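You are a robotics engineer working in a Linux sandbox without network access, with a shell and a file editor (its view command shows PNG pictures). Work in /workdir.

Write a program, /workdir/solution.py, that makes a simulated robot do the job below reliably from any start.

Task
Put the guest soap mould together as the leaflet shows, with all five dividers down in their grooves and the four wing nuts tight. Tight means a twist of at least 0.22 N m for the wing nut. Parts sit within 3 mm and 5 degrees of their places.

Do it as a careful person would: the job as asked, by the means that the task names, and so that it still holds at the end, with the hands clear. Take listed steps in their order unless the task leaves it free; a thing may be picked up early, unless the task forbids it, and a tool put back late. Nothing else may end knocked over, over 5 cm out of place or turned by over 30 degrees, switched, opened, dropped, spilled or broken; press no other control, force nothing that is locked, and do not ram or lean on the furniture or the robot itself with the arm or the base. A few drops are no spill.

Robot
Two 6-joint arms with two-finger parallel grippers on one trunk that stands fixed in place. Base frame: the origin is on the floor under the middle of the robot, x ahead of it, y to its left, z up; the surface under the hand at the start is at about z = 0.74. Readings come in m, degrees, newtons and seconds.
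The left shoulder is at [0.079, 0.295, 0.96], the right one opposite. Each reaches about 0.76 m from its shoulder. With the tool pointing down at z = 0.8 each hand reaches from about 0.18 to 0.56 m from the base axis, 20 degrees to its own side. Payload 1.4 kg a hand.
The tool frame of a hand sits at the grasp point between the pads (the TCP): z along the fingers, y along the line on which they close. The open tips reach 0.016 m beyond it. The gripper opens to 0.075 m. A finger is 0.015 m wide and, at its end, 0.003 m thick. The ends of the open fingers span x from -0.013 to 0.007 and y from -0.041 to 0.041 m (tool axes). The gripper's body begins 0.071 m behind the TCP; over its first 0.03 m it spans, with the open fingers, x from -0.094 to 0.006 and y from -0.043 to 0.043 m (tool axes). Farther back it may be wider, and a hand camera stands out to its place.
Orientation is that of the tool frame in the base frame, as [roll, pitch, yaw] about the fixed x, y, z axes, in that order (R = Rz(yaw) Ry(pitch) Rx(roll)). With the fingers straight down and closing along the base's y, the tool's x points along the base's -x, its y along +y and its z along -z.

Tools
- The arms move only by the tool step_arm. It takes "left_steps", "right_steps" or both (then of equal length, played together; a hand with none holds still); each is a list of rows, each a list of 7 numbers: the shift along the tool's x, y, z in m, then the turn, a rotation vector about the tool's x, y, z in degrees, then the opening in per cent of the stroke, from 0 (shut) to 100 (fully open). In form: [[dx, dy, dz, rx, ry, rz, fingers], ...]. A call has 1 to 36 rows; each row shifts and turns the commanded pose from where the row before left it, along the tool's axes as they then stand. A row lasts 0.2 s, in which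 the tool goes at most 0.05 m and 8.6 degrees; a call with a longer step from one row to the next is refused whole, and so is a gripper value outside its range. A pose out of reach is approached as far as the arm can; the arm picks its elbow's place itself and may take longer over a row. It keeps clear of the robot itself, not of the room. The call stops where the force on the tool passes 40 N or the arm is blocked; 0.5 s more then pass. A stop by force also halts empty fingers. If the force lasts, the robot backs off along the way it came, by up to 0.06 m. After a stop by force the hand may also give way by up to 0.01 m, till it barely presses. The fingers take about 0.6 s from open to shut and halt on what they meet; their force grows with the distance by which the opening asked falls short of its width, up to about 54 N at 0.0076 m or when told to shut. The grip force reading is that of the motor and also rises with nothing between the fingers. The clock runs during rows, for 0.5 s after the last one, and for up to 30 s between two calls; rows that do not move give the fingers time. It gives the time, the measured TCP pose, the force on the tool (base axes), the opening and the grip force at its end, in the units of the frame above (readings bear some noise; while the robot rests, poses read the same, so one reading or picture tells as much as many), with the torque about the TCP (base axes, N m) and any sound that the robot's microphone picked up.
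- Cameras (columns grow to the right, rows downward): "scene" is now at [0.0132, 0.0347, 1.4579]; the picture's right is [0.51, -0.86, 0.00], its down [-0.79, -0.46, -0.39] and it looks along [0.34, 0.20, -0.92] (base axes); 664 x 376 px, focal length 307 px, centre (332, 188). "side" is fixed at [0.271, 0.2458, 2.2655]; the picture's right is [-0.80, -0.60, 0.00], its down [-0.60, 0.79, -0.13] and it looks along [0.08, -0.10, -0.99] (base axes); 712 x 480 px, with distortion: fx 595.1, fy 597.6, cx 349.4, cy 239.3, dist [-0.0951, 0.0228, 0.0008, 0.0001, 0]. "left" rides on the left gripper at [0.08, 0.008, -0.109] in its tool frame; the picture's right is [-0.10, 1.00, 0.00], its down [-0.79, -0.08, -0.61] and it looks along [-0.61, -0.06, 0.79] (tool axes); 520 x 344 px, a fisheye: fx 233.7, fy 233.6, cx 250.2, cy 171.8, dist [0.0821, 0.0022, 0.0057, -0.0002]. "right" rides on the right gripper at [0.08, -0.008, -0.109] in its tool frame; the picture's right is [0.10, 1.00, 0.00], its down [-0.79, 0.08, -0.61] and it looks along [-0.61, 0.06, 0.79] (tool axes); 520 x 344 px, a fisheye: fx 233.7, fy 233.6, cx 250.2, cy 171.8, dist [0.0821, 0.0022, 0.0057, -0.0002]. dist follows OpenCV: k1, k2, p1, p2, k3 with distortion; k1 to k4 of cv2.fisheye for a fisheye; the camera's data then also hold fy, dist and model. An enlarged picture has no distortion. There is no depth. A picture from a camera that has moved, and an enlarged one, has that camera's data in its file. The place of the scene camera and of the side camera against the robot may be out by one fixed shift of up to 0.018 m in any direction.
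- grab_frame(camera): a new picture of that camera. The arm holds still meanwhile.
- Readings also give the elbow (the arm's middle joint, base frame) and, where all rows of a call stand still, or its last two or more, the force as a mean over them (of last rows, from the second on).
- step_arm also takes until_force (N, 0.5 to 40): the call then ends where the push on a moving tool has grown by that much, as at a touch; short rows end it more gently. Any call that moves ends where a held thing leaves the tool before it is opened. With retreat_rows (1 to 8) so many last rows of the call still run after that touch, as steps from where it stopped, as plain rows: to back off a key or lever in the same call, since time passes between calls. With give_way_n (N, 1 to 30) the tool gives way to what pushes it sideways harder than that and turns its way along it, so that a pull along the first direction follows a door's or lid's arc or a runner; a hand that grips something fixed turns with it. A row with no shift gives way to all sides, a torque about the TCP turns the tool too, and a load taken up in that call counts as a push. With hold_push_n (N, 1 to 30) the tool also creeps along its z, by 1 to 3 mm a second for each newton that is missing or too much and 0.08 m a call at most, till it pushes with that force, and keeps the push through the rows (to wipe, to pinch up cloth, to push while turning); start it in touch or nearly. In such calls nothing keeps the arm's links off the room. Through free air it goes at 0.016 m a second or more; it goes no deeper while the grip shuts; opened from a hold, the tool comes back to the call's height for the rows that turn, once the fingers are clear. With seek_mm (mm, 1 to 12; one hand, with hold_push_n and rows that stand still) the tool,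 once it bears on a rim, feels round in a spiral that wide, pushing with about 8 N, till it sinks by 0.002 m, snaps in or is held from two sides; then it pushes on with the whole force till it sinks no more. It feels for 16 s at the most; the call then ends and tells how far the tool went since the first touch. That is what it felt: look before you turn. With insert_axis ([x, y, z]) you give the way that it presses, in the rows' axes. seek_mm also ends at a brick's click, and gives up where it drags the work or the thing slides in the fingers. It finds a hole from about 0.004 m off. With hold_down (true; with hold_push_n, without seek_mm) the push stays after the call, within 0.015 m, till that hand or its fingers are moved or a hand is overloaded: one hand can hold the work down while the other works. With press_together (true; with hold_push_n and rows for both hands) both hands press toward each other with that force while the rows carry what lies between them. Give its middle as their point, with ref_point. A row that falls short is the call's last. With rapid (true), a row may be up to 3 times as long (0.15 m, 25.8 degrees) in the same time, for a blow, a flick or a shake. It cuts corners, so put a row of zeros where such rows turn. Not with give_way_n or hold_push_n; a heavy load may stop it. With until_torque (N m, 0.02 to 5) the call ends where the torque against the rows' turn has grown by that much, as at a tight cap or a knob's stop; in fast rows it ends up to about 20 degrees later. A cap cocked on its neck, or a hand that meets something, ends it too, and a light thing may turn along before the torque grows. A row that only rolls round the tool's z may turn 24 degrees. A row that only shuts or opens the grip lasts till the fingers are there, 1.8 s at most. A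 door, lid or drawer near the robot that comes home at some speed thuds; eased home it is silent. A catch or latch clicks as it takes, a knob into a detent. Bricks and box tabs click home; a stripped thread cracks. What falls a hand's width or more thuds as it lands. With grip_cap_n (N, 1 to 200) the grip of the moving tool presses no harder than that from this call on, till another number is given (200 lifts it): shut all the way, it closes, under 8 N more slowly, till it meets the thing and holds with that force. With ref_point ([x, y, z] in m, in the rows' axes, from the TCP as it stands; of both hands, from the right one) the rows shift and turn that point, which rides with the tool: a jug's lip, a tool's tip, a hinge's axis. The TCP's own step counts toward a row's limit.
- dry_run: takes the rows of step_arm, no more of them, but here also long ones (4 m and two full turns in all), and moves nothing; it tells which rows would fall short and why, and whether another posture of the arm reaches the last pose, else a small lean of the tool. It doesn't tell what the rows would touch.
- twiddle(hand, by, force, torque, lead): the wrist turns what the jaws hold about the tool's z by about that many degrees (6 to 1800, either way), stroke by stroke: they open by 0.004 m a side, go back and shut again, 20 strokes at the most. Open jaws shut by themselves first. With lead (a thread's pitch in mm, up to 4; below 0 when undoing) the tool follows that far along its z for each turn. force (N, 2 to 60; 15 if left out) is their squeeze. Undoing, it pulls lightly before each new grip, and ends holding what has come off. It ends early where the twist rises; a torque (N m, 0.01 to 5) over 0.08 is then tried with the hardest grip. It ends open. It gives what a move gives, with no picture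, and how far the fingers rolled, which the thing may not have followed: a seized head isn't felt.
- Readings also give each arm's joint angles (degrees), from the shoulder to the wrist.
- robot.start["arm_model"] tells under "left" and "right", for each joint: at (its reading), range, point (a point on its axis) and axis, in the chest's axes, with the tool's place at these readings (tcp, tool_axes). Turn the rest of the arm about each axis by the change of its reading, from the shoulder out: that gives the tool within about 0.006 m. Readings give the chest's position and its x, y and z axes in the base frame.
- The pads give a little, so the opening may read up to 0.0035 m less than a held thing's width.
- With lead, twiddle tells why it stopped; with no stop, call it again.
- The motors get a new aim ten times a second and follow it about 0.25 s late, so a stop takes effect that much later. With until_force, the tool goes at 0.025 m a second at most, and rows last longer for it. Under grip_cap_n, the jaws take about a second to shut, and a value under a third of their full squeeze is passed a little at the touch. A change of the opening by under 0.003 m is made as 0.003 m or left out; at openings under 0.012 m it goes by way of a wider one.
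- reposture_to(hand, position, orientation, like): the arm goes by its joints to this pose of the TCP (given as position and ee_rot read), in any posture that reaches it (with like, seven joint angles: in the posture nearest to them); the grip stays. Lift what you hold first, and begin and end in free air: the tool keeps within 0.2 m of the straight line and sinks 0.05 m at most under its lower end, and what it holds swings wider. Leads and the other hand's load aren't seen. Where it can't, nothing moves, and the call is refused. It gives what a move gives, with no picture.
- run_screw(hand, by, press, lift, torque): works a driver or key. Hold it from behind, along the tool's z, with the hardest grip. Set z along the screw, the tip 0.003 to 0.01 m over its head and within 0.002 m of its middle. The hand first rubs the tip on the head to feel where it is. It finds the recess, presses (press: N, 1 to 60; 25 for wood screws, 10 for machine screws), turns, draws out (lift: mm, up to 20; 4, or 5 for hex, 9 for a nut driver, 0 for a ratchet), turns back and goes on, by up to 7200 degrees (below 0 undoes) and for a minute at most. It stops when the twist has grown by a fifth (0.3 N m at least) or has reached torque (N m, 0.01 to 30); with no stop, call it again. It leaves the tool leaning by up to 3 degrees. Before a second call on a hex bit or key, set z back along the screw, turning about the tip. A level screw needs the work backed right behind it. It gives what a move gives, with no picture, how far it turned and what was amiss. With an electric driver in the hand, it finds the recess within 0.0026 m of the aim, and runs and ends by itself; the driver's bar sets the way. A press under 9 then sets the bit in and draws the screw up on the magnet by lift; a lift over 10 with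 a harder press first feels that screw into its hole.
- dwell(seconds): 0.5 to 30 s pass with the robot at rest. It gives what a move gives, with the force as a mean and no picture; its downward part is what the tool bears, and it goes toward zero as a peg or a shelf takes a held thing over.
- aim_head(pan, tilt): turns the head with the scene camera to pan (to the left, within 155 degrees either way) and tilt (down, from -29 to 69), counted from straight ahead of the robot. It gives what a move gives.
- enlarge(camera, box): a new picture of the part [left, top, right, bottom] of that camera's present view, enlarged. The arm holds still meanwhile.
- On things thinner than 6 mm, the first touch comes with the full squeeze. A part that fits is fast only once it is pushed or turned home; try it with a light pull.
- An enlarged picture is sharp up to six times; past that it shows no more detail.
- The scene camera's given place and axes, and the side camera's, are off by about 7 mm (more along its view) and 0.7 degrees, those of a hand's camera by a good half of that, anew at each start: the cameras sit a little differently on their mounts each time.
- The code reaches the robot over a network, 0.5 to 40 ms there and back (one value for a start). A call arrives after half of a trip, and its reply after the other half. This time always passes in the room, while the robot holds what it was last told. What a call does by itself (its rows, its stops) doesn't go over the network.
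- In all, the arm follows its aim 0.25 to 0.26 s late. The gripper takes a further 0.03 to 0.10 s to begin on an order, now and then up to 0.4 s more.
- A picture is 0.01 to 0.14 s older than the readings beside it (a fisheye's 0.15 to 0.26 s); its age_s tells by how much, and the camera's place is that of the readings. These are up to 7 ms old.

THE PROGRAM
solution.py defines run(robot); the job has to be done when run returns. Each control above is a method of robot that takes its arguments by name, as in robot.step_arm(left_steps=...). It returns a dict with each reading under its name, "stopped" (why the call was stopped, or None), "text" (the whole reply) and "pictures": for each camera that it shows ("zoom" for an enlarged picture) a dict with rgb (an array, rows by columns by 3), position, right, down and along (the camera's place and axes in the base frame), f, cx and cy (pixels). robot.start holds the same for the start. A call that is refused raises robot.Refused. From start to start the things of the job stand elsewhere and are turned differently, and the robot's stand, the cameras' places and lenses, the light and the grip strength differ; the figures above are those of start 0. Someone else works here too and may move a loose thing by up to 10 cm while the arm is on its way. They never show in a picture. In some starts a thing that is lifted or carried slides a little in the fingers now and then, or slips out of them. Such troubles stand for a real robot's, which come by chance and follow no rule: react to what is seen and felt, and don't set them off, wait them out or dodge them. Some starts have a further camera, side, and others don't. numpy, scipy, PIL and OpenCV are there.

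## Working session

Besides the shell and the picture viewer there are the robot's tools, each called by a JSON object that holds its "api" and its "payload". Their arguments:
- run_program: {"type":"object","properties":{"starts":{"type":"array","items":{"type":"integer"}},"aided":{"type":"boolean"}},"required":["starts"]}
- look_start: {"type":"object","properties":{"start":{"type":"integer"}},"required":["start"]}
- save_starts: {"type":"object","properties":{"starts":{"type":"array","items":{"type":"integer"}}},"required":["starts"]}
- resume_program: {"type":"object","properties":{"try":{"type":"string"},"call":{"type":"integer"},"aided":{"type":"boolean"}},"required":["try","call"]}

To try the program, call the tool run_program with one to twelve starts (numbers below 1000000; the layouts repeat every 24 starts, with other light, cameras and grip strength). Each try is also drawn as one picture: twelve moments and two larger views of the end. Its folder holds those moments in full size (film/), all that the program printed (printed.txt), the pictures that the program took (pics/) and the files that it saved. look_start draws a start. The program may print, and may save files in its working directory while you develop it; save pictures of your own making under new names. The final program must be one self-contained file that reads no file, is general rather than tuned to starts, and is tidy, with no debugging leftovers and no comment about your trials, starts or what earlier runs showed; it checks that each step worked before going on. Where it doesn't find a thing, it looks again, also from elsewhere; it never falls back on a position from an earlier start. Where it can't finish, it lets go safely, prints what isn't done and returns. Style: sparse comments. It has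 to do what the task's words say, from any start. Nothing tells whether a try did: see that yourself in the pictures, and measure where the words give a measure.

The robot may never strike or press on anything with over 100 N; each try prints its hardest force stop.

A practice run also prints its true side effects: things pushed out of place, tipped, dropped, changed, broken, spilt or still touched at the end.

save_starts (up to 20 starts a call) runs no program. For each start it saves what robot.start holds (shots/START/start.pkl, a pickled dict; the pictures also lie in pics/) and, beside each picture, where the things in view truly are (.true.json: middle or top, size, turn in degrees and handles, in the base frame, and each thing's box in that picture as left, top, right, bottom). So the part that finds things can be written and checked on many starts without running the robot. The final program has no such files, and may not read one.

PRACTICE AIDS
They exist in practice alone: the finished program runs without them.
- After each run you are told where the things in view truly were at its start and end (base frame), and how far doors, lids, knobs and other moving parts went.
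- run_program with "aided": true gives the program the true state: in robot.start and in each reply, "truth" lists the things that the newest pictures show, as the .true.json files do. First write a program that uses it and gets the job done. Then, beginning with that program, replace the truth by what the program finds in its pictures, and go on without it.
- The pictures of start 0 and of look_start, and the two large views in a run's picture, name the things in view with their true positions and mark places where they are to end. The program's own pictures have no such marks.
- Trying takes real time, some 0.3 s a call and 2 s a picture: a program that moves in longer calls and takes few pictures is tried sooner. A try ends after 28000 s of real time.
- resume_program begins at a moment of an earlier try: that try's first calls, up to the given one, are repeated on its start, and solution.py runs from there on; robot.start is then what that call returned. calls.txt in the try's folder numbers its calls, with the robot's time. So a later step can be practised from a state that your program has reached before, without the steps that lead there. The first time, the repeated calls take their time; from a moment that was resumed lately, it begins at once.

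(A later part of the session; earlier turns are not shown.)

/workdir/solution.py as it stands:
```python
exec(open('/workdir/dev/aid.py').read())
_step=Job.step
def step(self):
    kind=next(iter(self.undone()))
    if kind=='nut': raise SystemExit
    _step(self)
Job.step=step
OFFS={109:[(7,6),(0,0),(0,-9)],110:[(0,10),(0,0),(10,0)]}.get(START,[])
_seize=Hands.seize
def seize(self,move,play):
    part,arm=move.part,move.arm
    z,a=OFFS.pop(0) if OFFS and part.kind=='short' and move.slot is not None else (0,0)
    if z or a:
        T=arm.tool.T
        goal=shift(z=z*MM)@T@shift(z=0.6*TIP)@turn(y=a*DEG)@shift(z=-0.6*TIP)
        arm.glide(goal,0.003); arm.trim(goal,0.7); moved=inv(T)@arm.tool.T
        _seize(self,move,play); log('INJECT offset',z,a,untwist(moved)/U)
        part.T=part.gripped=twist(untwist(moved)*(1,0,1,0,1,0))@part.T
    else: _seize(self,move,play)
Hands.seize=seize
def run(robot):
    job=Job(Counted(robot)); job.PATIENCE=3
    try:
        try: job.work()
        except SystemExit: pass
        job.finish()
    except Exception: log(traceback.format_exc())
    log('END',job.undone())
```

```bash
cd /workdir && sed -n 1,205p src/c_vision.py; sed -n '/^def carve/,$p' src/c_vision.py; sed -n '1,/^class Survey/p' src/g_survey.py
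```

```text
# ---------------------------------------------------------------- pictures

# Hues as (log red/green, log blue/green), counted from the table's hue: class, two ends of a line, spread.
HUES = [(GREEN, (-0.01, 0.02), (0.02, -0.06), 0.04), (GREY, (0.11, 0.14), (0.20, -0.08), 0.045),
        (WOOD, (0.29, -0.24), (0.58, -0.95), 0.075), (BROWN, (0.32, 0.03), (0.55, -0.27), 0.055),
        (YELLOW, (0.30, -1.05), (0.42, -2.6), 0.10), (BLUE, (-0.08, 0.36), (-0.65, 0.85), 0.10),
        (OTHER, (0.38, 0.16), (0.9, 0.45), 0.04), (OTHER, (-0.25, -0.25), (-0.9, -0.75), 0.08),
        (OTHER, (0.25, 0.5), (0.8, 1.2), 0.08)]


def hue_table():
    a, b = np.meshgrid(np.arange(-100, 101) / 100, np.arange(-280, 131) / 100, indexing="ij")
    X = np.dstack([a, b])
    table = np.zeros(a.shape + (OTHER + 1,))
    for kind, p, q, spread in HUES:
        p, d = np.array(p), np.subtract(q, p)
        along = np.clip((X - p) @ d / (d @ d), 0, 1)
        table[..., kind] += (1 + np.sum((X - p - along[..., None] * d) ** 2, -1) / (4 * spread ** 2)) ** -4.0
    table[..., OTHER] += 1e-4
    return (table / table.sum(-1, keepdims=True)).astype(np.float32)


HUE_TABLE = hue_table()


def log_colour(rgb):
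    v = np.log(rgb + 4.0)
    return v[..., 0] - v[..., 1], v[..., 2] - v[..., 1], v[..., 1]


class Picture:
    def __init__(self, shot, hue=None):
        self.rgb = cv2.GaussianBlur(shot["rgb"].astype(np.float32), (0, 0), 0.7)
        self.size = np.array(self.rgb.shape[1::-1])
        self.focal = np.array([shot["f"], shot.get("fy", shot["f"])])
        self.centre = np.array([shot["cx"], shot["cy"]]) - 0.5
        self.fisheye = shot["dist"] if shot.get("model") == "fisheye" else None
        self.given = pose(nearest_rotation(np.array([shot["right"], shot["down"], shot["along"]]).T), shot["position"])
        self.find_table(hue)

    def find_table(self, hue):
        """The table's hue and brightness set the white balance."""
        a, b, light = (v.ravel() for v in log_colour(cv2.resize(self.rgb, None, fx=0.25, fy=0.25, interpolation=cv2.INTER_AREA)))
        lit = light > 3.4
        if hue is None:
            count = np.histogram2d(a[lit], b[lit], bins=(50, 70), range=((-0.35, 0.15), (-0.55, 0.15)))[0]
            count = cv2.GaussianBlur(count, (0, 0), 1.5)
            peaks = np.argwhere((count == cv2.dilate(count, np.ones((5, 5)))) & (count > 0.12 * count.max()))
            hue = peaks[0] / 100 + (-0.345, -0.545) if len(peaks) else np.array([-0.12, -0.2])
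        near = lit & (np.hypot(a - hue[0], (b - hue[1]) / 1.5) < 0.045)
        self.hue = np.array([np.median(a[near]), np.median(b[near])]) if near.mean() > 0.03 else hue
        self.light = np.median(light[near]) if near.mean() > 0.03 else np.percentile(light, 60) - 0.3

    def classify(self, rgb, strict=False):
        """How well each colour suits each class; unless strict, very dark wood passes for brown."""
        a, b, light = log_colour(rgb)
        i = np.clip((a - self.hue[0]) * 100 + 100.5, 0, 200).astype(int)
        j = np.clip((b - self.hue[1]) * 100 + 280.5, 0, 410).astype(int)
        p = HUE_TABLE[i, j]
        light = light - self.light
        white = p[..., GREY] * np.clip((light + 0.35) / 0.3, 0, 1)
        black = (p[..., GREY] + 0.5 * p[..., OTHER]) * np.clip((-0.3 - light) / 0.3, 0, 1)
        if not strict:
            p[..., BROWN] += p[..., WOOD] * np.clip((-0.7 - light) / 0.3, 0, 1) * (b - self.hue[1] > -0.42)
        return np.concatenate([p, np.stack([white, black, np.ones_like(white)], -1)], -1)

    @cached_property
    def grain(self):
        """The direction of the edges as a doubled angle, of length one where they are clear."""
        gx, gy = (cv2.Sobel(self.rgb, -1, *d, scale=0.125) for d in ((1, 0), (0, 1)))
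        xx, yy, xy = (gx * gx).sum(2), (gy * gy).sum(2), (gx * gy).sum(2)
        return np.dstack([xx - yy, 2 * xy]) / (xx + yy + (0.018 * (np.linalg.norm(self.rgb, axis=2) + 25)) ** 2)[..., None]

    def project(self, X):
        """Pixels of points given in the camera's frame."""
        if self.fisheye is None:
            return X[..., :2] / np.maximum(X[..., 2:], 1e-4) * self.focal + self.centre
        r = np.maximum(np.hypot(X[..., 0], X[..., 1]), 1e-9)
        t = np.arctan2(r, X[..., 2])
        bent = t * np.polyval(np.r_[self.fisheye[::-1], 1.0], np.minimum(t * t, 2.0))
        return X[..., :2] * (bent / r)[..., None] * self.focal + self.centre

    def inside(self, uv, margin=0):
        ok = np.all((uv >= margin) & (uv <= self.size - 1 - margin), -1)
        if self.fisheye is not None:
            ok &= np.linalg.norm((uv - self.centre) / self.focal, axis=-1) < 1.12
        return ok

    def sample(self, uv):
        uv = uv.astype(np.float32)
        return cv2.remap(self.rgb, uv[..., 0], uv[..., 1], cv2.INTER_LINEAR, borderMode=cv2.BORDER_REPLICATE)


# ---------------------------------------------------------------- model fitting

class Node:
    """A frame or a part, placed relative to its parent, with a belief about where it is."""

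    def __init__(self, T, shape=None, parent=None):
        self.T, self.shape, self.parent = T, shape, parent

    @property
    def world(self):
        return self.T if self.parent is None else self.parent.world @ self.T

    def chain(self):
        return [self] + ([] if self.parent is None else self.parent.chain())

    def attach(self, parent):
        T = self.world
        self.parent, self.T = parent, T if parent is None else inv(parent.world) @ T


def frozen(node):
    return Node(node.world, node.shape)


class View:
    """Pictures taken from one place; `hiding` are bodies that are in the way but are not fitted."""

    def __init__(self, camera, pictures, hiding=()):
        self.camera, self.pictures, self.hiding = camera, pictures, list(hiding)


def hidden(part, eye, X, inset):
    T = inv(part.world)
    eye, X = apply(T, eye), apply(T, X)
    near = part.shape.hull.blocks(eye, X, inset)
    if near.any() and len(part.shape.solids) > 1:
        near[near] = np.any([solid.blocks(eye, X[near], inset) for solid in part.shape.solids], 0)
    return near


def visible_edges(part, view, others):
    """The part's edge points that the camera sees: place, outward direction (part's frame), kind and colour."""
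    rows = part.shape.rows
    eye = apply(inv(part.world), view.camera.world[:3, 3])
    P, along, a, b = rows[:, :3], rows[:, 3:6], rows[:, 6:9], rows[:, 9:12]
    radius, kind = rows[:, 12:13], rows[:, 13]
    sight = unit(eye - P)
    fa, fb = np.sum(a * sight, 1), np.sum(b * sight, 1)
    out = unit(np.cross(along, sight))
    rod, hole = kind == ROD, kind == HOLE
    out *= np.where(rod, a[:, 0], np.sign(np.sum(out * np.where(hole[:, None], b, a + b), 1)))[:, None]
    rim = np.minimum(fa, fb) < 0.0
    held = part.parent is not None and part.parent is view.camera.parent and part.shape.colour != BLACK
    bisector = unit(a + b)
    axis = P - radius * bisector / np.maximum(np.sum(bisector * a, 1, keepdims=True), 0.5)
    X = np.where(rod[:, None], P + radius * out, axis + radius * np.where(rim[:, None], out, bisector))
    keep = np.where(hole | (kind == RING), fa > 0.3, rod | np.where(rim, np.maximum(fa, fb) > 0.0, np.minimum(fa, fb) > (0.05 if held else 0.15)))
    keep &= np.abs(np.sum(along * sight, 1)) < 0.96
    index = np.flatnonzero(keep)
    world = apply(part.world, X[index])
    exempt = (kind[index] != PLAIN) & (part.shape.colour != STEEL)
    eye = view.camera.world[:3, 3]
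    beyond = world + 0.12 * unit(world - eye) + 0.001 * out[index] @ part.world[:3, :3].T
    seen = ~hidden(part, eye, world, max(0.45 * MM, 0.35 * part.shape.rounding)) | exempt
    alike = np.zeros(len(index), bool)
    for other in others:
        if other is not part:
            seen &= ~hidden(other, eye, world, -0.3 * MM)
            if other.shape.colour == part.shape.colour:
                alike |= hidden(other, eye, beyond, 0.0)
    for other in view.hiding:
        seen &= ~hidden(other, eye, world, -1.0 * MM)
    index, alike = index[seen], alike[seen]
    return dict(X=X[index], along=along[index], out=out[index], rim=rim[index] & ~alike & (kind[index] == PLAIN),
                kind=kind[index], colour=rows[index, 14].astype(int), freedom=np.sqrt(1 - 0.97 * held * out[index, 1] ** 2))


def find_edges(picture, T, edges, reach):
    """Looks across each edge point for the nearest likely edge of the picture, within about `reach` metres."""
    X = apply(T, edges["X"])
    uv = picture.project(X)
    tangent = unit(picture.project(X + 1e-4 * edges["along"] @ T[:3, :3].T) - uv)
    normal = np.c_[-tangent[:, 1], tangent[:, 0]]
    scale = np.sum((picture.project(X + 1e-4 * edges["out"] @ T[:3, :3].T) - uv) * normal, 1) / 1e-4
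    normal *= np.sign(scale)[:, None]
    scale = np.abs(scale)
    index = np.flatnonzero(picture.inside(uv, 4) & (X[:, 2] > 0.02))
    if not len(index):
        return None
    uv, tangent, normal, scale = uv[index], tangent[index], normal[index], scale[index]
    spread = np.clip(np.maximum(reach * edges["freedom"][index], 0.45 * MM) * scale, 1.0, 45)
    half = int(np.ceil(2 * spread.max())) + 4
    s = np.arange(-half, half + 1.0)
    line = uv[:, None] + s[None, :, None] * normal[:, None]
    width = np.clip(0.0004 * scale, 0.7, 3)[:, None, None] * tangent[:, None]
    rgb = sum(picture.sample(line + k * width) for k in (-1, 0, 1)) / 3
    slope = np.linalg.norm(rgb[:, 2:] - rgb[:, :-2], axis=2)
    contrast = (slope / (np.linalg.norm(rgb[:, 1:-1], axis=2) + 25))[:, 2:-2]
    classes = picture.classify(rgb)
    colour = edges["colour"][index, None]
    own = np.take_along_axis(classes, colour[..., None], 2)[..., 0]
    own = own + (colour == YELLOW) * 0.4 * classes[..., WOOD] + (colour == BROWN) * 0.3 * classes[..., WOOD]
    inner = np.maximum.reduce([own[:, :-6], own[:, 1:-5], own[:, 2:-4]])
    outer = np.minimum(own[:, 6:], own[:, 5:-1])
    darker = rgb[:, 5:-1].sum(2) < rgb[:, 1:-5].sum(2)
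    rim, kind = edges["rim"][index, None], edges["kind"][index, None]
    fits = np.where(rim, inner * (1 - 0.92 * outer), np.where(kind == HOLE, inner * darker, 0.5 * np.minimum(inner, np.maximum(outer, 0.2))))
    fits = np.where(colour == STEEL, 0.8, np.where((colour == GREY) & ~rim, 0.5 * np.maximum(inner, outer), fits))
    s = s[3:-3]
    peak = (slope[:, 2:-2] >= slope[:, 1:-3]) & (slope[:, 2:-2] > slope[:, 3:-1]) & picture.inside(line[:, 3:-3], 1)
    worth = peak * fits * np.clip((contrast - 0.015) / 0.08, 0, 1)
def carve(colour, views, parts, spot, step=4 * MM):
    """The largest body near a spot that has this colour in at least two views, and another colour in none."""
    X = np.moveaxis(np.mgrid[-38:39, -38:39, :32], 0, -1) * step + (*spot[:2], TABLE + step / 2)
    votes = np.zeros(X.shape[:3])
    for view in views:
        picture, eye, left = view.pictures[0], view.camera.world[:3, 3], votes >= 0
        uv = picture.project(apply(inv(view.camera.world), X[left]))
        u, v = np.clip(uv + 0.5, 0, picture.size - 1).astype(int).T
        seen = picture.inside(uv, 2) & ~np.any([hidden(p, eye, X[left], -MM) for p in parts + view.hiding], 0)
        known = np.any([hidden(p, eye, eye + 3 * (X[left] - eye), -MM) for p in parts if p.shape.colour == colour], 0)
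        votes[left] += seen * np.where(picture.classify(picture.rgb[v, u], strict=True)[:, colour] > 0.25, ~known, -np.inf).clip(-9)
    bodies, count = label(votes >= 2)
    return X[bodies == 1 + np.bincount(bodies.ravel())[1:].argmax()] if count else np.zeros((0, 3))


def locate(shape, views, parts, spot):
    """The pose of a long part that may lie any way up, or None."""
    X = carve(shape.colour, views, parts, spot)
    log("   carved", len(X))
    if len(X) < 150:
        return None
    axis = np.linalg.eigh(np.cov(X.T))[1][:, -1]
    side = unit(np.cross(UP, axis))
    frame = pose(np.c_[axis, side, np.cross(axis, side)], X.mean(0))
    best = (0.0, None)
    for along, roll in product((0, -0.018, 0.018), range(0, 180, 30)):
        node = Node(frame @ shift(along) @ turn(x=roll * DEG) @ shift(z=-shape.size[2] / 2), shape)
        for _ in range(2):
            fit = Fit(views, [node], {node: sigmas(8, 8, 8, 20, 8, 8)}, parts, (6, 4, 2, 1))
        score = fit.support(node)[0] * (2 + fit.support(node, across=True)[0]) / 3
        log("    try", along, roll, "%.2f/%d" % fit.support(node), "%.2f/%d" % fit.support(node, across=True), node.T[:3, 3] * 1000, node.T[2, :3])
        best = max(best, (score, node.T), key=lambda b: b[0])
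    return best[1] if best[0] > 0.45 else None


def turns_about(point, axis, degrees):
    return [pose(p=point) @ pose(rot(np.multiply(axis, a * DEG))) @ pose(p=np.negative(point)) for a in degrees]


def groove_side(view, wall, others):
    """How much more the wall's top is notched on its grooved side than on the other, from -1 to 1."""
    picture, (x, w, d) = view.pictures[0], wall.shape.grooves.T
    contrast = []
    for side in (1, -1):
        spots = np.array([np.c_[x + k * (w / 2 + 3 * MM), side * (wall.shape.size[1] / 2 - 0.55 * d), np.full(len(x), WALL_H)] for k in (-1, 0, 1)])
        X = apply(wall.world, spots)
        uv = picture.project(apply(inv(view.camera.world), X))
        seen = picture.inside(uv, 2).all(0)
        for other in list(others) + view.hiding:
            if other is not wall:
                seen &= ~hidden(other, view.camera.world[:3, 3], X.reshape(-1, 3), -MM).reshape(3, -1).any(0)
        rgb = np.log(picture.sample(uv) + 10)
        contrast.append(np.where(seen, np.linalg.norm(rgb[::2] - rgb[1], axis=2).min(0), np.nan))
    both = np.isfinite(contrast).all(0)
    a, b = np.array(contrast)[:, both].sum(1)
    return (a - b) / (a + b + 0.15)


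# ---------------------------------------------------------------- the view from the head

CELL = 2 * MM
CORNER = np.array([-0.1, -0.6])
CELLS = CORNER + CELL * np.moveaxis(np.mgrid[:560, :750], 0, -1)
COUNTS = dict(base=1, long=2, short=2, yellow=2, blue=3, bar=2, nut=4)
SLIDING = sigmas(4, 4, 0.01, 0.01, 0.01, 3)


def lookup(image, X):
    index = ((X[..., :2] - CORNER) / CELL + 0.5).astype(int)
    return image[np.clip(index[..., 0], 0, image.shape[0] - 1), np.clip(index[..., 1], 0, image.shape[1] - 1)]


def fill(image, uv, value):
    cv2.fillConvexPoly(image, cv2.convexHull((np.clip(uv, -9999, 9999) * 16).astype(np.int32)), value, shift=4)


def paint(image, X, value):
    fill(image, (X[:, 1::-1] - CORNER[::-1]) / CELL, value)


def disc(radius):
    n = int(round(radius / CELL))
    return (np.hypot(*np.mgrid[-n:n + 1, -n:n + 1]) <= n + 0.45).astype(np.uint8)


def depth_inside(mask):
    return cv2.distanceTransform(mask.astype(np.uint8), cv2.DIST_L2, 5) * CELL


def rectangles(field, length, width, most=6):
    """Flat poses at which a rectangle of this size best matches the field, with their scores."""
    every = 1 + int(width / 0.04)
    seeds = CELLS[::every, ::every][field[::every, ::every] > 0.4]
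    seeds = seeds[::1 + len(seeds) // 6000]
    if not len(seeds):
        return []
    xs, out = np.linspace(-0.47, 0.47, 12) * length, 3 * MM + every * CELL
    inner = [(x, y * max(width / 2 - CELL * every, 0)) for x in xs for y in (-1, 1)]
    sides = [(x, y * (width / 2 + out)) for x in xs for y in (-1, 1)]
    ends = [(x * (length / 2 + out), y * width) for x in (-1, 1) for y in (-0.3, 0, 0.3)]
    points = np.array(inner + sides + ends)
    weights = np.r_[[1 / 24] * 24, [-0.6 / 24] * 24, [-0.4 / 6] * 6]
    yaws = np.arange(0, 180, 3 if width > 8 * MM else 1.5) * DEG
    scores = np.array([lookup(field, seeds[:, None] + points @ rot(yaw * UP)[:2, :2].T) @ weights for yaw in yaws])
    yaws, scores = yaws[scores.argmax(0)], scores.max(0)
    found = []
    while len(found) < most and scores.max() > 0.3:
        k = scores.argmax()
        T = flat(*seeds[k], yaws[k])
        found.append((T, scores[k]))
        local = np.abs((seeds - seeds[k]) @ T[:2, :2])
        scores[(local[:, 0] < 0.6 * length) & (local[:, 1] < width / 2 + out)] = 0
    return found


class Survey:
```

```bash
cd /workdir && cp dev/built.py solution.py && rm -rf src_041 && cp -r src src_041 && tail -5 runs/037_start98/calls.txt | cut -c1-300
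```

```text
706 1546.8 s grab_frame
707 1546.8 s enlarge
708 1551.7 s step_arm
709 1553.5 s step_arm
710 1560.5 s step_arm
```

{"api": "run_program", "payload": {"starts": [120,121,122,123,124,125,126,127]}}

```text
start 120: the program ran to its end; ended at 1596 s after 715 calls; force stops 0; side effects: none; picture: runs/041_start120/film.png
truly, at the start (base frame, m): mould base middle [0.442, 0.121, 0.783], turned -95.0 degrees; long mould wall middle [0.577, 0.408, 0.761], turned 26.0 degrees; short mould wall middle [0.306, 0.439, 0.761], turned -172.0 degrees; clamp bar middle [0.252, 0.156, 0.747], turned -87.0 degrees; long mould wall middle [0.32, 0.311, 0.761], turned 173.0 degrees; short mould wall middle [0.288, 0.5, 0.761], turned 3.0 degrees; clamp bar middle [0.307, 0.13, 0.747], turned -89.0 degrees; long divider middle [0.501, -0.039, 0.771], turned -1.0 degrees; long divider middle [0.5, -0.074, 0.771], turned -1.0 degrees; short divider middle [0.5, -0.109, 0.771], turned -1.0 degrees; short divider middle [0.499, -0.144, 0.771], turned -1.0 degrees; short divider middle [0.499, -0.179, 0.771], turned -1.0 degrees; wing nut middle [0.361, -0.067, 0.749], turned 155.0 degrees; wing nut middle [0.355, -0.139, 0.749], turned -99.0 degrees; wing nut middle [0.581, 0.019, 0.749], turned -132.0 degrees; wing nut middle [0.294, -0.086, 0.749], turned -4.0 degrees
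truly, at the end (base frame, m): mould base middle [0.34, 0.102, 0.783], turned -84.0 degrees; long mould wall middle [0.268, 0.095, 0.781], turned -84.0 degrees; short mould wall middle [0.331, 0.192, 0.781], turned -175.0 degrees; clamp bar middle [0.35, -0.005, 0.809], turned -174.0 degrees; long mould wall middle [0.412, 0.108, 0.781], turned 96.0 degrees; short mould wall middle [0.349, 0.011, 0.781], turned 5.0 degrees; clamp bar middle [0.329, 0.208, 0.809], turned 6.0 degrees; long divider middle [0.361, 0.104, 0.785], turned 96.0 degrees; long divider middle [0.319, 0.1, 0.785], turned 96.0 degrees; short divider middle [0.34, 0.102, 0.785], turned 5.0 degrees; short divider middle [0.345, 0.059, 0.785], turned 5.0 degrees; short divider middle [0.336, 0.145, 0.785], turned 5.0 degrees; wing nut middle [0.279, -0.013, 0.826], turned 160.0 degrees; wing nut middle [0.422, 0.001, 0.826], turned -94.0 degrees; wing nut middle [0.257, 0.202, 0.826], turned 17.0 degrees; wing nut middle [0.4, 0.216, 0.826], turned 50.0 degrees

start 121: the program ran to its end; ended at 1010 s after 402 calls; force stops 0; side effects: none; picture: runs/041_start121/film.png
truly, at the start (base frame, m): mould base middle [0.564, 0.087, 0.783], turned 92.0 degrees; long mould wall middle [0.42, 0.265, 0.761], turned -178.0 degrees; short mould wall middle [0.335, 0.435, 0.761], turned -73.0 degrees; clamp bar middle [0.33, 0.109, 0.747], turned 99.0 degrees; long mould wall middle [0.535, 0.307, 0.761], turned 180.0 degrees; short mould wall middle [0.672, 0.401, 0.761], turned -88.0 degrees; clamp bar middle [0.407, 0.132, 0.747], turned -77.0 degrees; long divider middle [0.539, -0.121, 0.771], turned 2.0 degrees; long divider middle [0.54, -0.156, 0.771], turned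 2.0 degrees; short divider middle [0.541, -0.191, 0.771], turned 2.0 degrees; short divider middle [0.542, -0.226, 0.771], turned 2.0 degrees; short divider middle [0.543, -0.261, 0.771], turned 2.0 degrees; wing nut middle [0.431, -0.076, 0.749], turned -50.0 degrees; wing nut middle [0.357, -0.051, 0.749], turned 69.0 degrees; wing nut middle [0.71, -0.075, 0.749], turned -23.0 degrees; wing nut middle [0.386, -0.199, 0.749], turned -77.0 degrees
truly, at the end (base frame, m): mould base middle [0.395, 0.042, 0.783], turned 90.0 degrees; long mould wall middle [0.468, 0.041, 0.781], turned 90.0 degrees; short mould wall middle [0.335, 0.435, 0.761], turned -73.0 degrees; clamp bar middle [0.461, 0.431, 0.747], turned 166.0 degrees; long mould wall middle [0.515, 0.296, 0.749], turned -125.0 degrees; short mould wall middle [0.672, 0.401, 0.761], turned -88.0 degrees; clamp bar middle [0.33, -0.2, 0.747], turned -90.0 degrees; long divider middle [0.539, -0.121, 0.771], turned 2.0 degrees; long divider middle [0.54, -0.156, 0.771], turned 2.0 degrees; short divider middle [0.541, -0.191, 0.771], turned 2.0 degrees; short divider middle [0.542, -0.226, 0.771], turned 2.0 degrees; short divider middle [0.543, -0.261, 0.771], turned 2.0 degrees; wing nut middle [0.421, -0.257, 0.749], turned -120.0 degrees; wing nut middle [0.407, -0.138, 0.749], turned 0.0 degrees; wing nut middle [0.71, -0.075, 0.749], turned -23.0 degrees; wing nut middle [0.386, -0.199, 0.749], turned -77.0 degrees
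Not done: 1 x long wall
Not done: 2 x short wall
Not done: 2 x long divider
Not done: 3 x short divider
Not done: 2 x clamp bar
Not done: 4 x wing nut

start 122: the program ran to its end; ended at 1596 s after 727 calls; force stops 0; side effects: none; picture: runs/041_start122/film.png
truly, at the start (base frame, m): mould base middle [0.484, 0.087, 0.783], turned 82.0 degrees; long mould wall middle [0.449, 0.258, 0.761], turned -177.0 degrees; short mould wall middle [0.371, 0.422, 0.761], turned 168.0 degrees; clamp bar middle [0.243, -0.068, 0.747], turned -93.0 degrees; long mould wall middle [0.42, 0.322, 0.761], turned 170.0 degrees; short mould wall middle [0.212, 0.289, 0.761], turned -86.0 degrees; clamp bar middle [0.313, 0.113, 0.747], turned -101.0 degrees; long divider middle [0.436, -0.12, 0.771], turned 23.0 degrees; long divider middle [0.449, -0.153, 0.771], turned 23.0 degrees; short divider middle [0.463, -0.185, 0.771], turned 23.0 degrees; short divider middle [0.477, -0.217, 0.771], turned 23.0 degrees; short divider middle [0.49, -0.249, 0.771], turned 23.0 degrees; wing nut middle [0.363, -0.241, 0.749], turned 96.0 degrees; wing nut middle [0.32, -0.106, 0.749], turned 104.0 degrees; wing nut middle [0.305, -0.159, 0.749], turned -120.0 degrees; wing nut middle [0.261, -0.24, 0.749], turned -97.0 degrees
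truly, at the end (base frame, m): mould base middle [0.389, 0.067, 0.783], turned 80.0 degrees; long mould wall middle [0.461, 0.054, 0.781], turned 80.0 degrees; short mould wall middle [0.406, 0.157, 0.781], turned 169.0 degrees; clamp bar middle [0.372, -0.04, 0.809], turned -10.0 degrees; long mould wall middle [0.318, 0.08, 0.781], turned -100.0 degrees; short mould wall middle [0.374, -0.023, 0.781], turned -10.0 degrees; clamp bar middle [0.408, 0.173, 0.809], turned -10.0 degrees; long divider middle [0.369, 0.07, 0.785], turned 80.0 degrees; long divider middle [0.411, 0.063, 0.785], turned 80.0 degrees; short divider middle [0.382, 0.024, 0.785], turned -10.0 degrees; short divider middle [0.39, 0.067, 0.785], turned -10.0 degrees; short divider middle [0.397, 0.11, 0.785], turned -11.0 degrees; wing nut middle [0.442, -0.052, 0.826], turned 72.0 degrees; wing nut middle [0.337, 0.186, 0.826], turned -168.0 degrees; wing nut middle [0.479, 0.161, 0.826], turned 23.0 degrees; wing nut middle [0.3, -0.027, 0.826], turned -96.0 degrees

start 123: the program ran to its end; ended at 1797 s after 796 calls; force stops 0; side effects: none; picture: runs/041_start123/film.png
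truly, at the start (base frame, m): mould base middle [0.539, 0.166, 0.783], turned -85.0 degrees; long mould wall middle [0.507, 0.356, 0.761], turned 7.0 degrees; short mould wall middle [0.296, 0.401, 0.761], turned 95.0 degrees; clamp bar middle [0.282, 0.173, 0.747], turned -81.0 degrees; long mould wall middle [0.485, 0.407, 0.761], turned 180.0 degrees; short mould wall middle [0.389, 0.497, 0.761], turned -147.0 degrees; clamp bar middle [0.372, 0.183, 0.747], turned -88.0 degrees; long divider middle [0.552, -0.016, 0.771], turned 4.0 degrees; long divider middle [0.554, -0.051, 0.771], turned 4.0 degrees; short divider middle [0.556, -0.085, 0.771], turned 4.0 degrees; short divider middle [0.559, -0.12, 0.771], turned 4.0 degrees; short divider middle [0.561, -0.155, 0.771], turned 4.0 degrees; wing nut middle [0.31, -0.149, 0.749], turned -130.0 degrees; wing nut middle [0.267, -0.022, 0.749], turned 165.0 degrees; wing nut middle [0.365, -0.027, 0.749], turned -93.0 degrees; wing nut middle [0.386, -0.159, 0.749], turned 76.0 degrees
truly, at the end (base frame, m): mould base middle [0.371, 0.121, 0.783], turned -79.0 degrees; long mould wall middle [0.301, 0.109, 0.781], turned -79.0 degrees; short mould wall middle [0.389, 0.032, 0.781], turned 10.0 degrees; clamp bar middle [0.352, 0.227, 0.809], turned 10.0 degrees; long mould wall middle [0.443, 0.134, 0.781], turned 101.0 degrees; short mould wall middle [0.355, 0.21, 0.781], turned -170.0 degrees; clamp bar middle [0.392, 0.016, 0.809], turned 11.0 degrees; long divider middle [0.393, 0.125, 0.785], turned -79.0 degrees; long divider middle [0.351, 0.118, 0.785], turned 101.0 degrees; short divider middle [0.372, 0.121, 0.785], turned 10.0 degrees; short divider middle [0.364, 0.164, 0.785], turned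 10.0 degrees; short divider middle [0.38, 0.079, 0.785], turned 10.0 degrees; wing nut middle [0.422, 0.241, 0.826], turned 89.0 degrees; wing nut middle [0.281, 0.214, 0.826], turned -163.0 degrees; wing nut middle [0.32, 0.002, 0.826], turned -100.0 degrees; wing nut middle [0.462, 0.028, 0.826], turned -171.0 degrees

start 124: the program ran to its end; ended at 1831 s after 816 calls; force stops 0; side effects: none; picture: runs/041_start124/film.png
truly, at the start (base frame, m): mould base middle [0.436, 0.146, 0.783], turned -90.0 degrees; long mould wall middle [0.434, 0.305, 0.761], turned -176.0 degrees; short mould wall middle [0.381, 0.431, 0.761], turned -179.0 degrees; clamp bar middle [0.231, 0.109, 0.747], turned -83.0 degrees; long mould wall middle [0.43, 0.368, 0.761], turned 171.0 degrees; short mould wall middle [0.237, 0.297, 0.761], turned -50.0 degrees; clamp bar middle [0.3, 0.135, 0.747], turned -95.0 degrees; long divider middle [0.496, -0.048, 0.771], turned -12.0 degrees; long divider middle [0.488, -0.082, 0.771], turned -12.0 degrees; short divider middle [0.481, -0.117, 0.771], turned -12.0 degrees; short divider middle [0.474, -0.151, 0.771], turned -12.0 degrees; short divider middle [0.467, -0.185, 0.771], turned -12.0 degrees; wing nut middle [0.233, -0.114, 0.749], turned -91.0 degrees; wing nut middle [0.363, -0.106, 0.749], turned 141.0 degrees; wing nut middle [0.567, 0.007, 0.749], turned 149.0 degrees; wing nut middle [0.331, -0.011, 0.749], turned -87.0 degrees
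truly, at the end (base frame, m): mould base middle [0.376, 0.125, 0.783], turned -90.0 degrees; long mould wall middle [0.448, 0.125, 0.781], turned 90.0 degrees; short mould wall middle [0.376, 0.216, 0.781], turned -179.0 degrees; clamp bar middle [0.375, 0.017, 0.809], turned 180.0 degrees; long mould wall middle [0.303, 0.124, 0.781], turned -90.0 degrees; short mould wall middle [0.377, 0.034, 0.781], turned 1.0 degrees; clamp bar middle [0.376, 0.233, 0.809], turned -180.0 degrees; long divider middle [0.398, 0.125, 0.785], turned -90.0 degrees; long divider middle [0.355, 0.124, 0.785], turned 90.0 degrees; short divider middle [0.377, 0.168, 0.785], turned 1.0 degrees; short divider middle [0.376, 0.124, 0.785], turned 1.0 degrees; short divider middle [0.376, 0.081, 0.785], turned 1.0 degrees; wing nut middle [0.448, 0.233, 0.826], turned 36.0 degrees; wing nut middle [0.304, 0.017, 0.826], turned 80.0 degrees; wing nut middle [0.448, 0.017, 0.826], turned -170.0 degrees; wing nut middle [0.304, 0.233, 0.826], turned 19.0 degrees

start 125: the program ran to its end; ended at 1847 s after 853 calls; force stops 0; side effects: none; picture: runs/041_start125/film.png
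truly, at the start (base frame, m): mould base middle [0.524, 0.009, 0.783], turned -3.0 degrees; long mould wall middle [0.478, 0.196, 0.761], turned 173.0 degrees; short mould wall middle [0.3, 0.37, 0.761], turned 49.0 degrees; clamp bar middle [0.294, 0.058, 0.747], turned -99.0 degrees; long mould wall middle [0.497, 0.262, 0.761], turned 180.0 degrees; short mould wall middle [0.644, 0.305, 0.761], turned 173.0 degrees; clamp bar middle [0.357, 0.03, 0.747], turned -89.0 degrees; long divider middle [0.456, -0.127, 0.771], turned -16.0 degrees; long divider middle [0.447, -0.161, 0.771], turned -16.0 degrees; short divider middle [0.437, -0.194, 0.771], turned -16.0 degrees; short divider middle [0.427, -0.228, 0.771], turned -16.0 degrees; short divider middle [0.417, -0.261, 0.771], turned -16.0 degrees; wing nut middle [0.316, -0.172, 0.749], turned -27.0 degrees; wing nut middle [0.33, -0.1, 0.749], turned 37.0 degrees; wing nut middle [0.29, 0.259, 0.749], turned 0.0 degrees; wing nut middle [0.271, -0.24, 0.749], turned -2.0 degrees
truly, at the end (base frame, m): mould base middle [0.382, 0.019, 0.783], turned -3.0 degrees; long mould wall middle [0.387, 0.091, 0.781], turned 177.0 degrees; short mould wall middle [0.292, 0.025, 0.781], turned -93.0 degrees; clamp bar middle [0.49, 0.013, 0.809], turned -93.0 degrees; long mould wall middle [0.379, -0.053, 0.781], turned -3.0 degrees; short mould wall middle [0.474, 0.014, 0.781], turned 87.0 degrees; clamp bar middle [0.275, 0.026, 0.809], turned -93.0 degrees; long divider middle [0.384, 0.041, 0.785], turned -3.0 degrees; long divider middle [0.382, -0.002, 0.785], turned -3.0 degrees; short divider middle [0.383, 0.019, 0.785], turned 87.0 degrees; short divider middle [0.34, 0.022, 0.785], turned 87.0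 degrees; short divider middle [0.426, 0.017, 0.785], turned 87.0 degrees; wing nut middle [0.271, -0.047, 0.826], turned 82.0 degrees; wing nut middle [0.279, 0.097, 0.826], turned 169.0 degrees; wing nut middle [0.486, -0.059, 0.826], turned -110.0 degrees; wing nut middle [0.494, 0.085, 0.826], turned 10.0 degrees

start 126: the program ran to its end; ended at 1890 s after 848 calls; force stops 0; side effects: none; picture: runs/041_start126/film.png
truly, at the start (base frame, m): mould base middle [0.531, 0.187, 0.783], turned -88.0 degrees; long mould wall middle [0.427, 0.367, 0.761], turned 4.0 degrees; short mould wall middle [0.376, 0.513, 0.761], turned -177.0 degrees; clamp bar middle [0.338, 0.218, 0.747], turned -102.0 degrees; long mould wall middle [0.481, 0.427, 0.761], turned 175.0 degrees; short mould wall middle [0.66, 0.21, 0.761], turned 97.0 degrees; clamp bar middle [0.405, 0.194, 0.747], turned -88.0 degrees; long divider middle [0.594, -0.01, 0.771], turned -6.0 degrees; long divider middle [0.59, -0.044, 0.771], turned -6.0 degrees; short divider middle [0.587, -0.079, 0.771], turned -6.0 degrees; short divider middle [0.583, -0.114, 0.771], turned -6.0 degrees; short divider middle [0.58, -0.149, 0.771], turned -6.0 degrees; wing nut middle [0.326, 0.012, 0.749], turned 153.0 degrees; wing nut middle [0.319, -0.089, 0.749], turned 74.0 degrees; wing nut middle [0.355, -0.087, 0.749], turned -93.0 degrees; wing nut middle [0.387, 0.003, 0.749], turned 73.0 degrees
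truly, at the end (base frame, m): mould base middle [0.392, 0.127, 0.783], turned -83.0 degrees; long mould wall middle [0.32, 0.119, 0.781], turned -83.0 degrees; short mould wall middle [0.381, 0.218, 0.781], turned -174.0 degrees; clamp bar middle [0.379, 0.234, 0.809], turned 7.0 degrees; long mould wall middle [0.464, 0.135, 0.781], turned 97.0 degrees; short mould wall middle [0.403, 0.037, 0.781], turned 6.0 degrees; clamp bar middle [0.405, 0.02, 0.809], turned 7.0 degrees; long divider middle [0.414, 0.13, 0.785], turned -83.0 degrees; long divider middle [0.371, 0.125, 0.785], turned 97.0 degrees; short divider middle [0.388, 0.171, 0.785], turned 6.0 degrees; short divider middle [0.398, 0.084, 0.785], turned 6.0 degrees; short divider middle [0.393, 0.127, 0.785], turned 6.0 degrees; wing nut middle [0.333, 0.011, 0.826], turned 87.0 degrees; wing nut middle [0.308, 0.226, 0.826], turned -164.0 degrees; wing nut middle [0.476, 0.028, 0.826], turned 5.0 degrees; wing nut middle [0.451, 0.243, 0.826], turned -150.0 degrees

start 127: the program ran to its end; ended at 1617 s after 753 calls; force stops 0; side effects: none; picture: runs/041_start127/film.png
truly, at the start (base frame, m): mould base middle [0.588, 0.244, 0.783], turned 90.0 degrees; long mould wall middle [0.546, 0.411, 0.761], turned -174.0 degrees; short mould wall middle [0.468, 0.612, 0.761], turned 8.0 degrees; clamp bar middle [0.386, 0.194, 0.747], turned -140.0 degrees; long mould wall middle [0.528, 0.496, 0.761], turned 174.0 degrees; short mould wall middle [0.375, 0.558, 0.761], turned 0.0 degrees; clamp bar middle [0.34, 0.421, 0.747], turned -84.0 degrees; long divider middle [0.544, 0.081, 0.771], turned 2.0 degrees; long divider middle [0.545, 0.046, 0.771], turned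 2.0 degrees; short divider middle [0.546, 0.011, 0.771], turned 2.0 degrees; short divider middle [0.547, -0.024, 0.771], turned 2.0 degrees; short divider middle [0.548, -0.059, 0.771], turned 2.0 degrees; wing nut middle [0.36, 0.025, 0.749], turned -158.0 degrees; wing nut middle [0.411, -0.099, 0.749], turned 36.0 degrees; wing nut middle [0.379, -0.041, 0.749], turned 96.0 degrees; wing nut middle [0.342, -0.111, 0.749], turned 21.0 degrees
truly, at the end (base frame, m): mould base middle [0.467, 0.24, 0.783], turned 90.0 degrees; long mould wall middle [0.396, 0.24, 0.781], turned -90.0 degrees; short mould wall middle [0.468, 0.332, 0.781], turned -180.0 degrees; clamp bar middle [0.467, 0.348, 0.809], turned -180.0 degrees; long mould wall middle [0.54, 0.241, 0.781], turned 90.0 degrees; short mould wall middle [0.467, 0.149, 0.781], turned 0.0 degrees; clamp bar middle [0.467, 0.132, 0.809], turned 180.0 degrees; long divider middle [0.489, 0.241, 0.785], turned -90.0 degrees; long divider middle [0.446, 0.241, 0.785], turned -90.0 degrees; short divider middle [0.468, 0.197, 0.785], turned 0.0 degrees; short divider middle [0.468, 0.24, 0.785], turned 0.0 degrees; short divider middle [0.468, 0.284, 0.785], turned 0.0 degrees; wing nut middle [0.539, 0.348, 0.826], turned -131.0 degrees; wing nut middle [0.395, 0.133, 0.826], turned -172.0 degrees; wing nut middle [0.539, 0.132, 0.826], turned -170.0 degrees; wing nut middle [0.395, 0.349, 0.826], turned 47.0 degrees
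```

```bash
cd /workdir && ls runs | tail -20 && ls runs/041_start121 && cat runs/041_start121/printed.txt | head -40 && cmp solution.py dev/built.py && wc -l src/*.py
```

```text
038_start104
038_start106
038_start107
038_start96
039_start104
039_start106
039_start107
039_start96
040_start104
040_start109
040_start110
040_start96
041_start120
041_start121
041_start122
041_start123
041_start124
041_start125
041_start126
041_start127
calls.txt
film
film.png
pics
printed.txt
solution.py
Not done: 1 x long wall
Not done: 2 x short wall
Not done: 2 x long divider
Not done: 3 x short divider
Not done: 2 x clamp bar
Not done: 4 x wing nut
   103 src/a_base.py
   211 src/b_shapes.py
   398 src/c_vision.py
    57 src/d_chain.py
   227 src/e_arm.py
   118 src/f_world.py
   282 src/g_survey.py
   409 src/h_plan.py
   392 src/i_hands.py
   139 src/i_mate.py
   121 src/i_nut.py
   156 src/j_job.py
  2613 total
```

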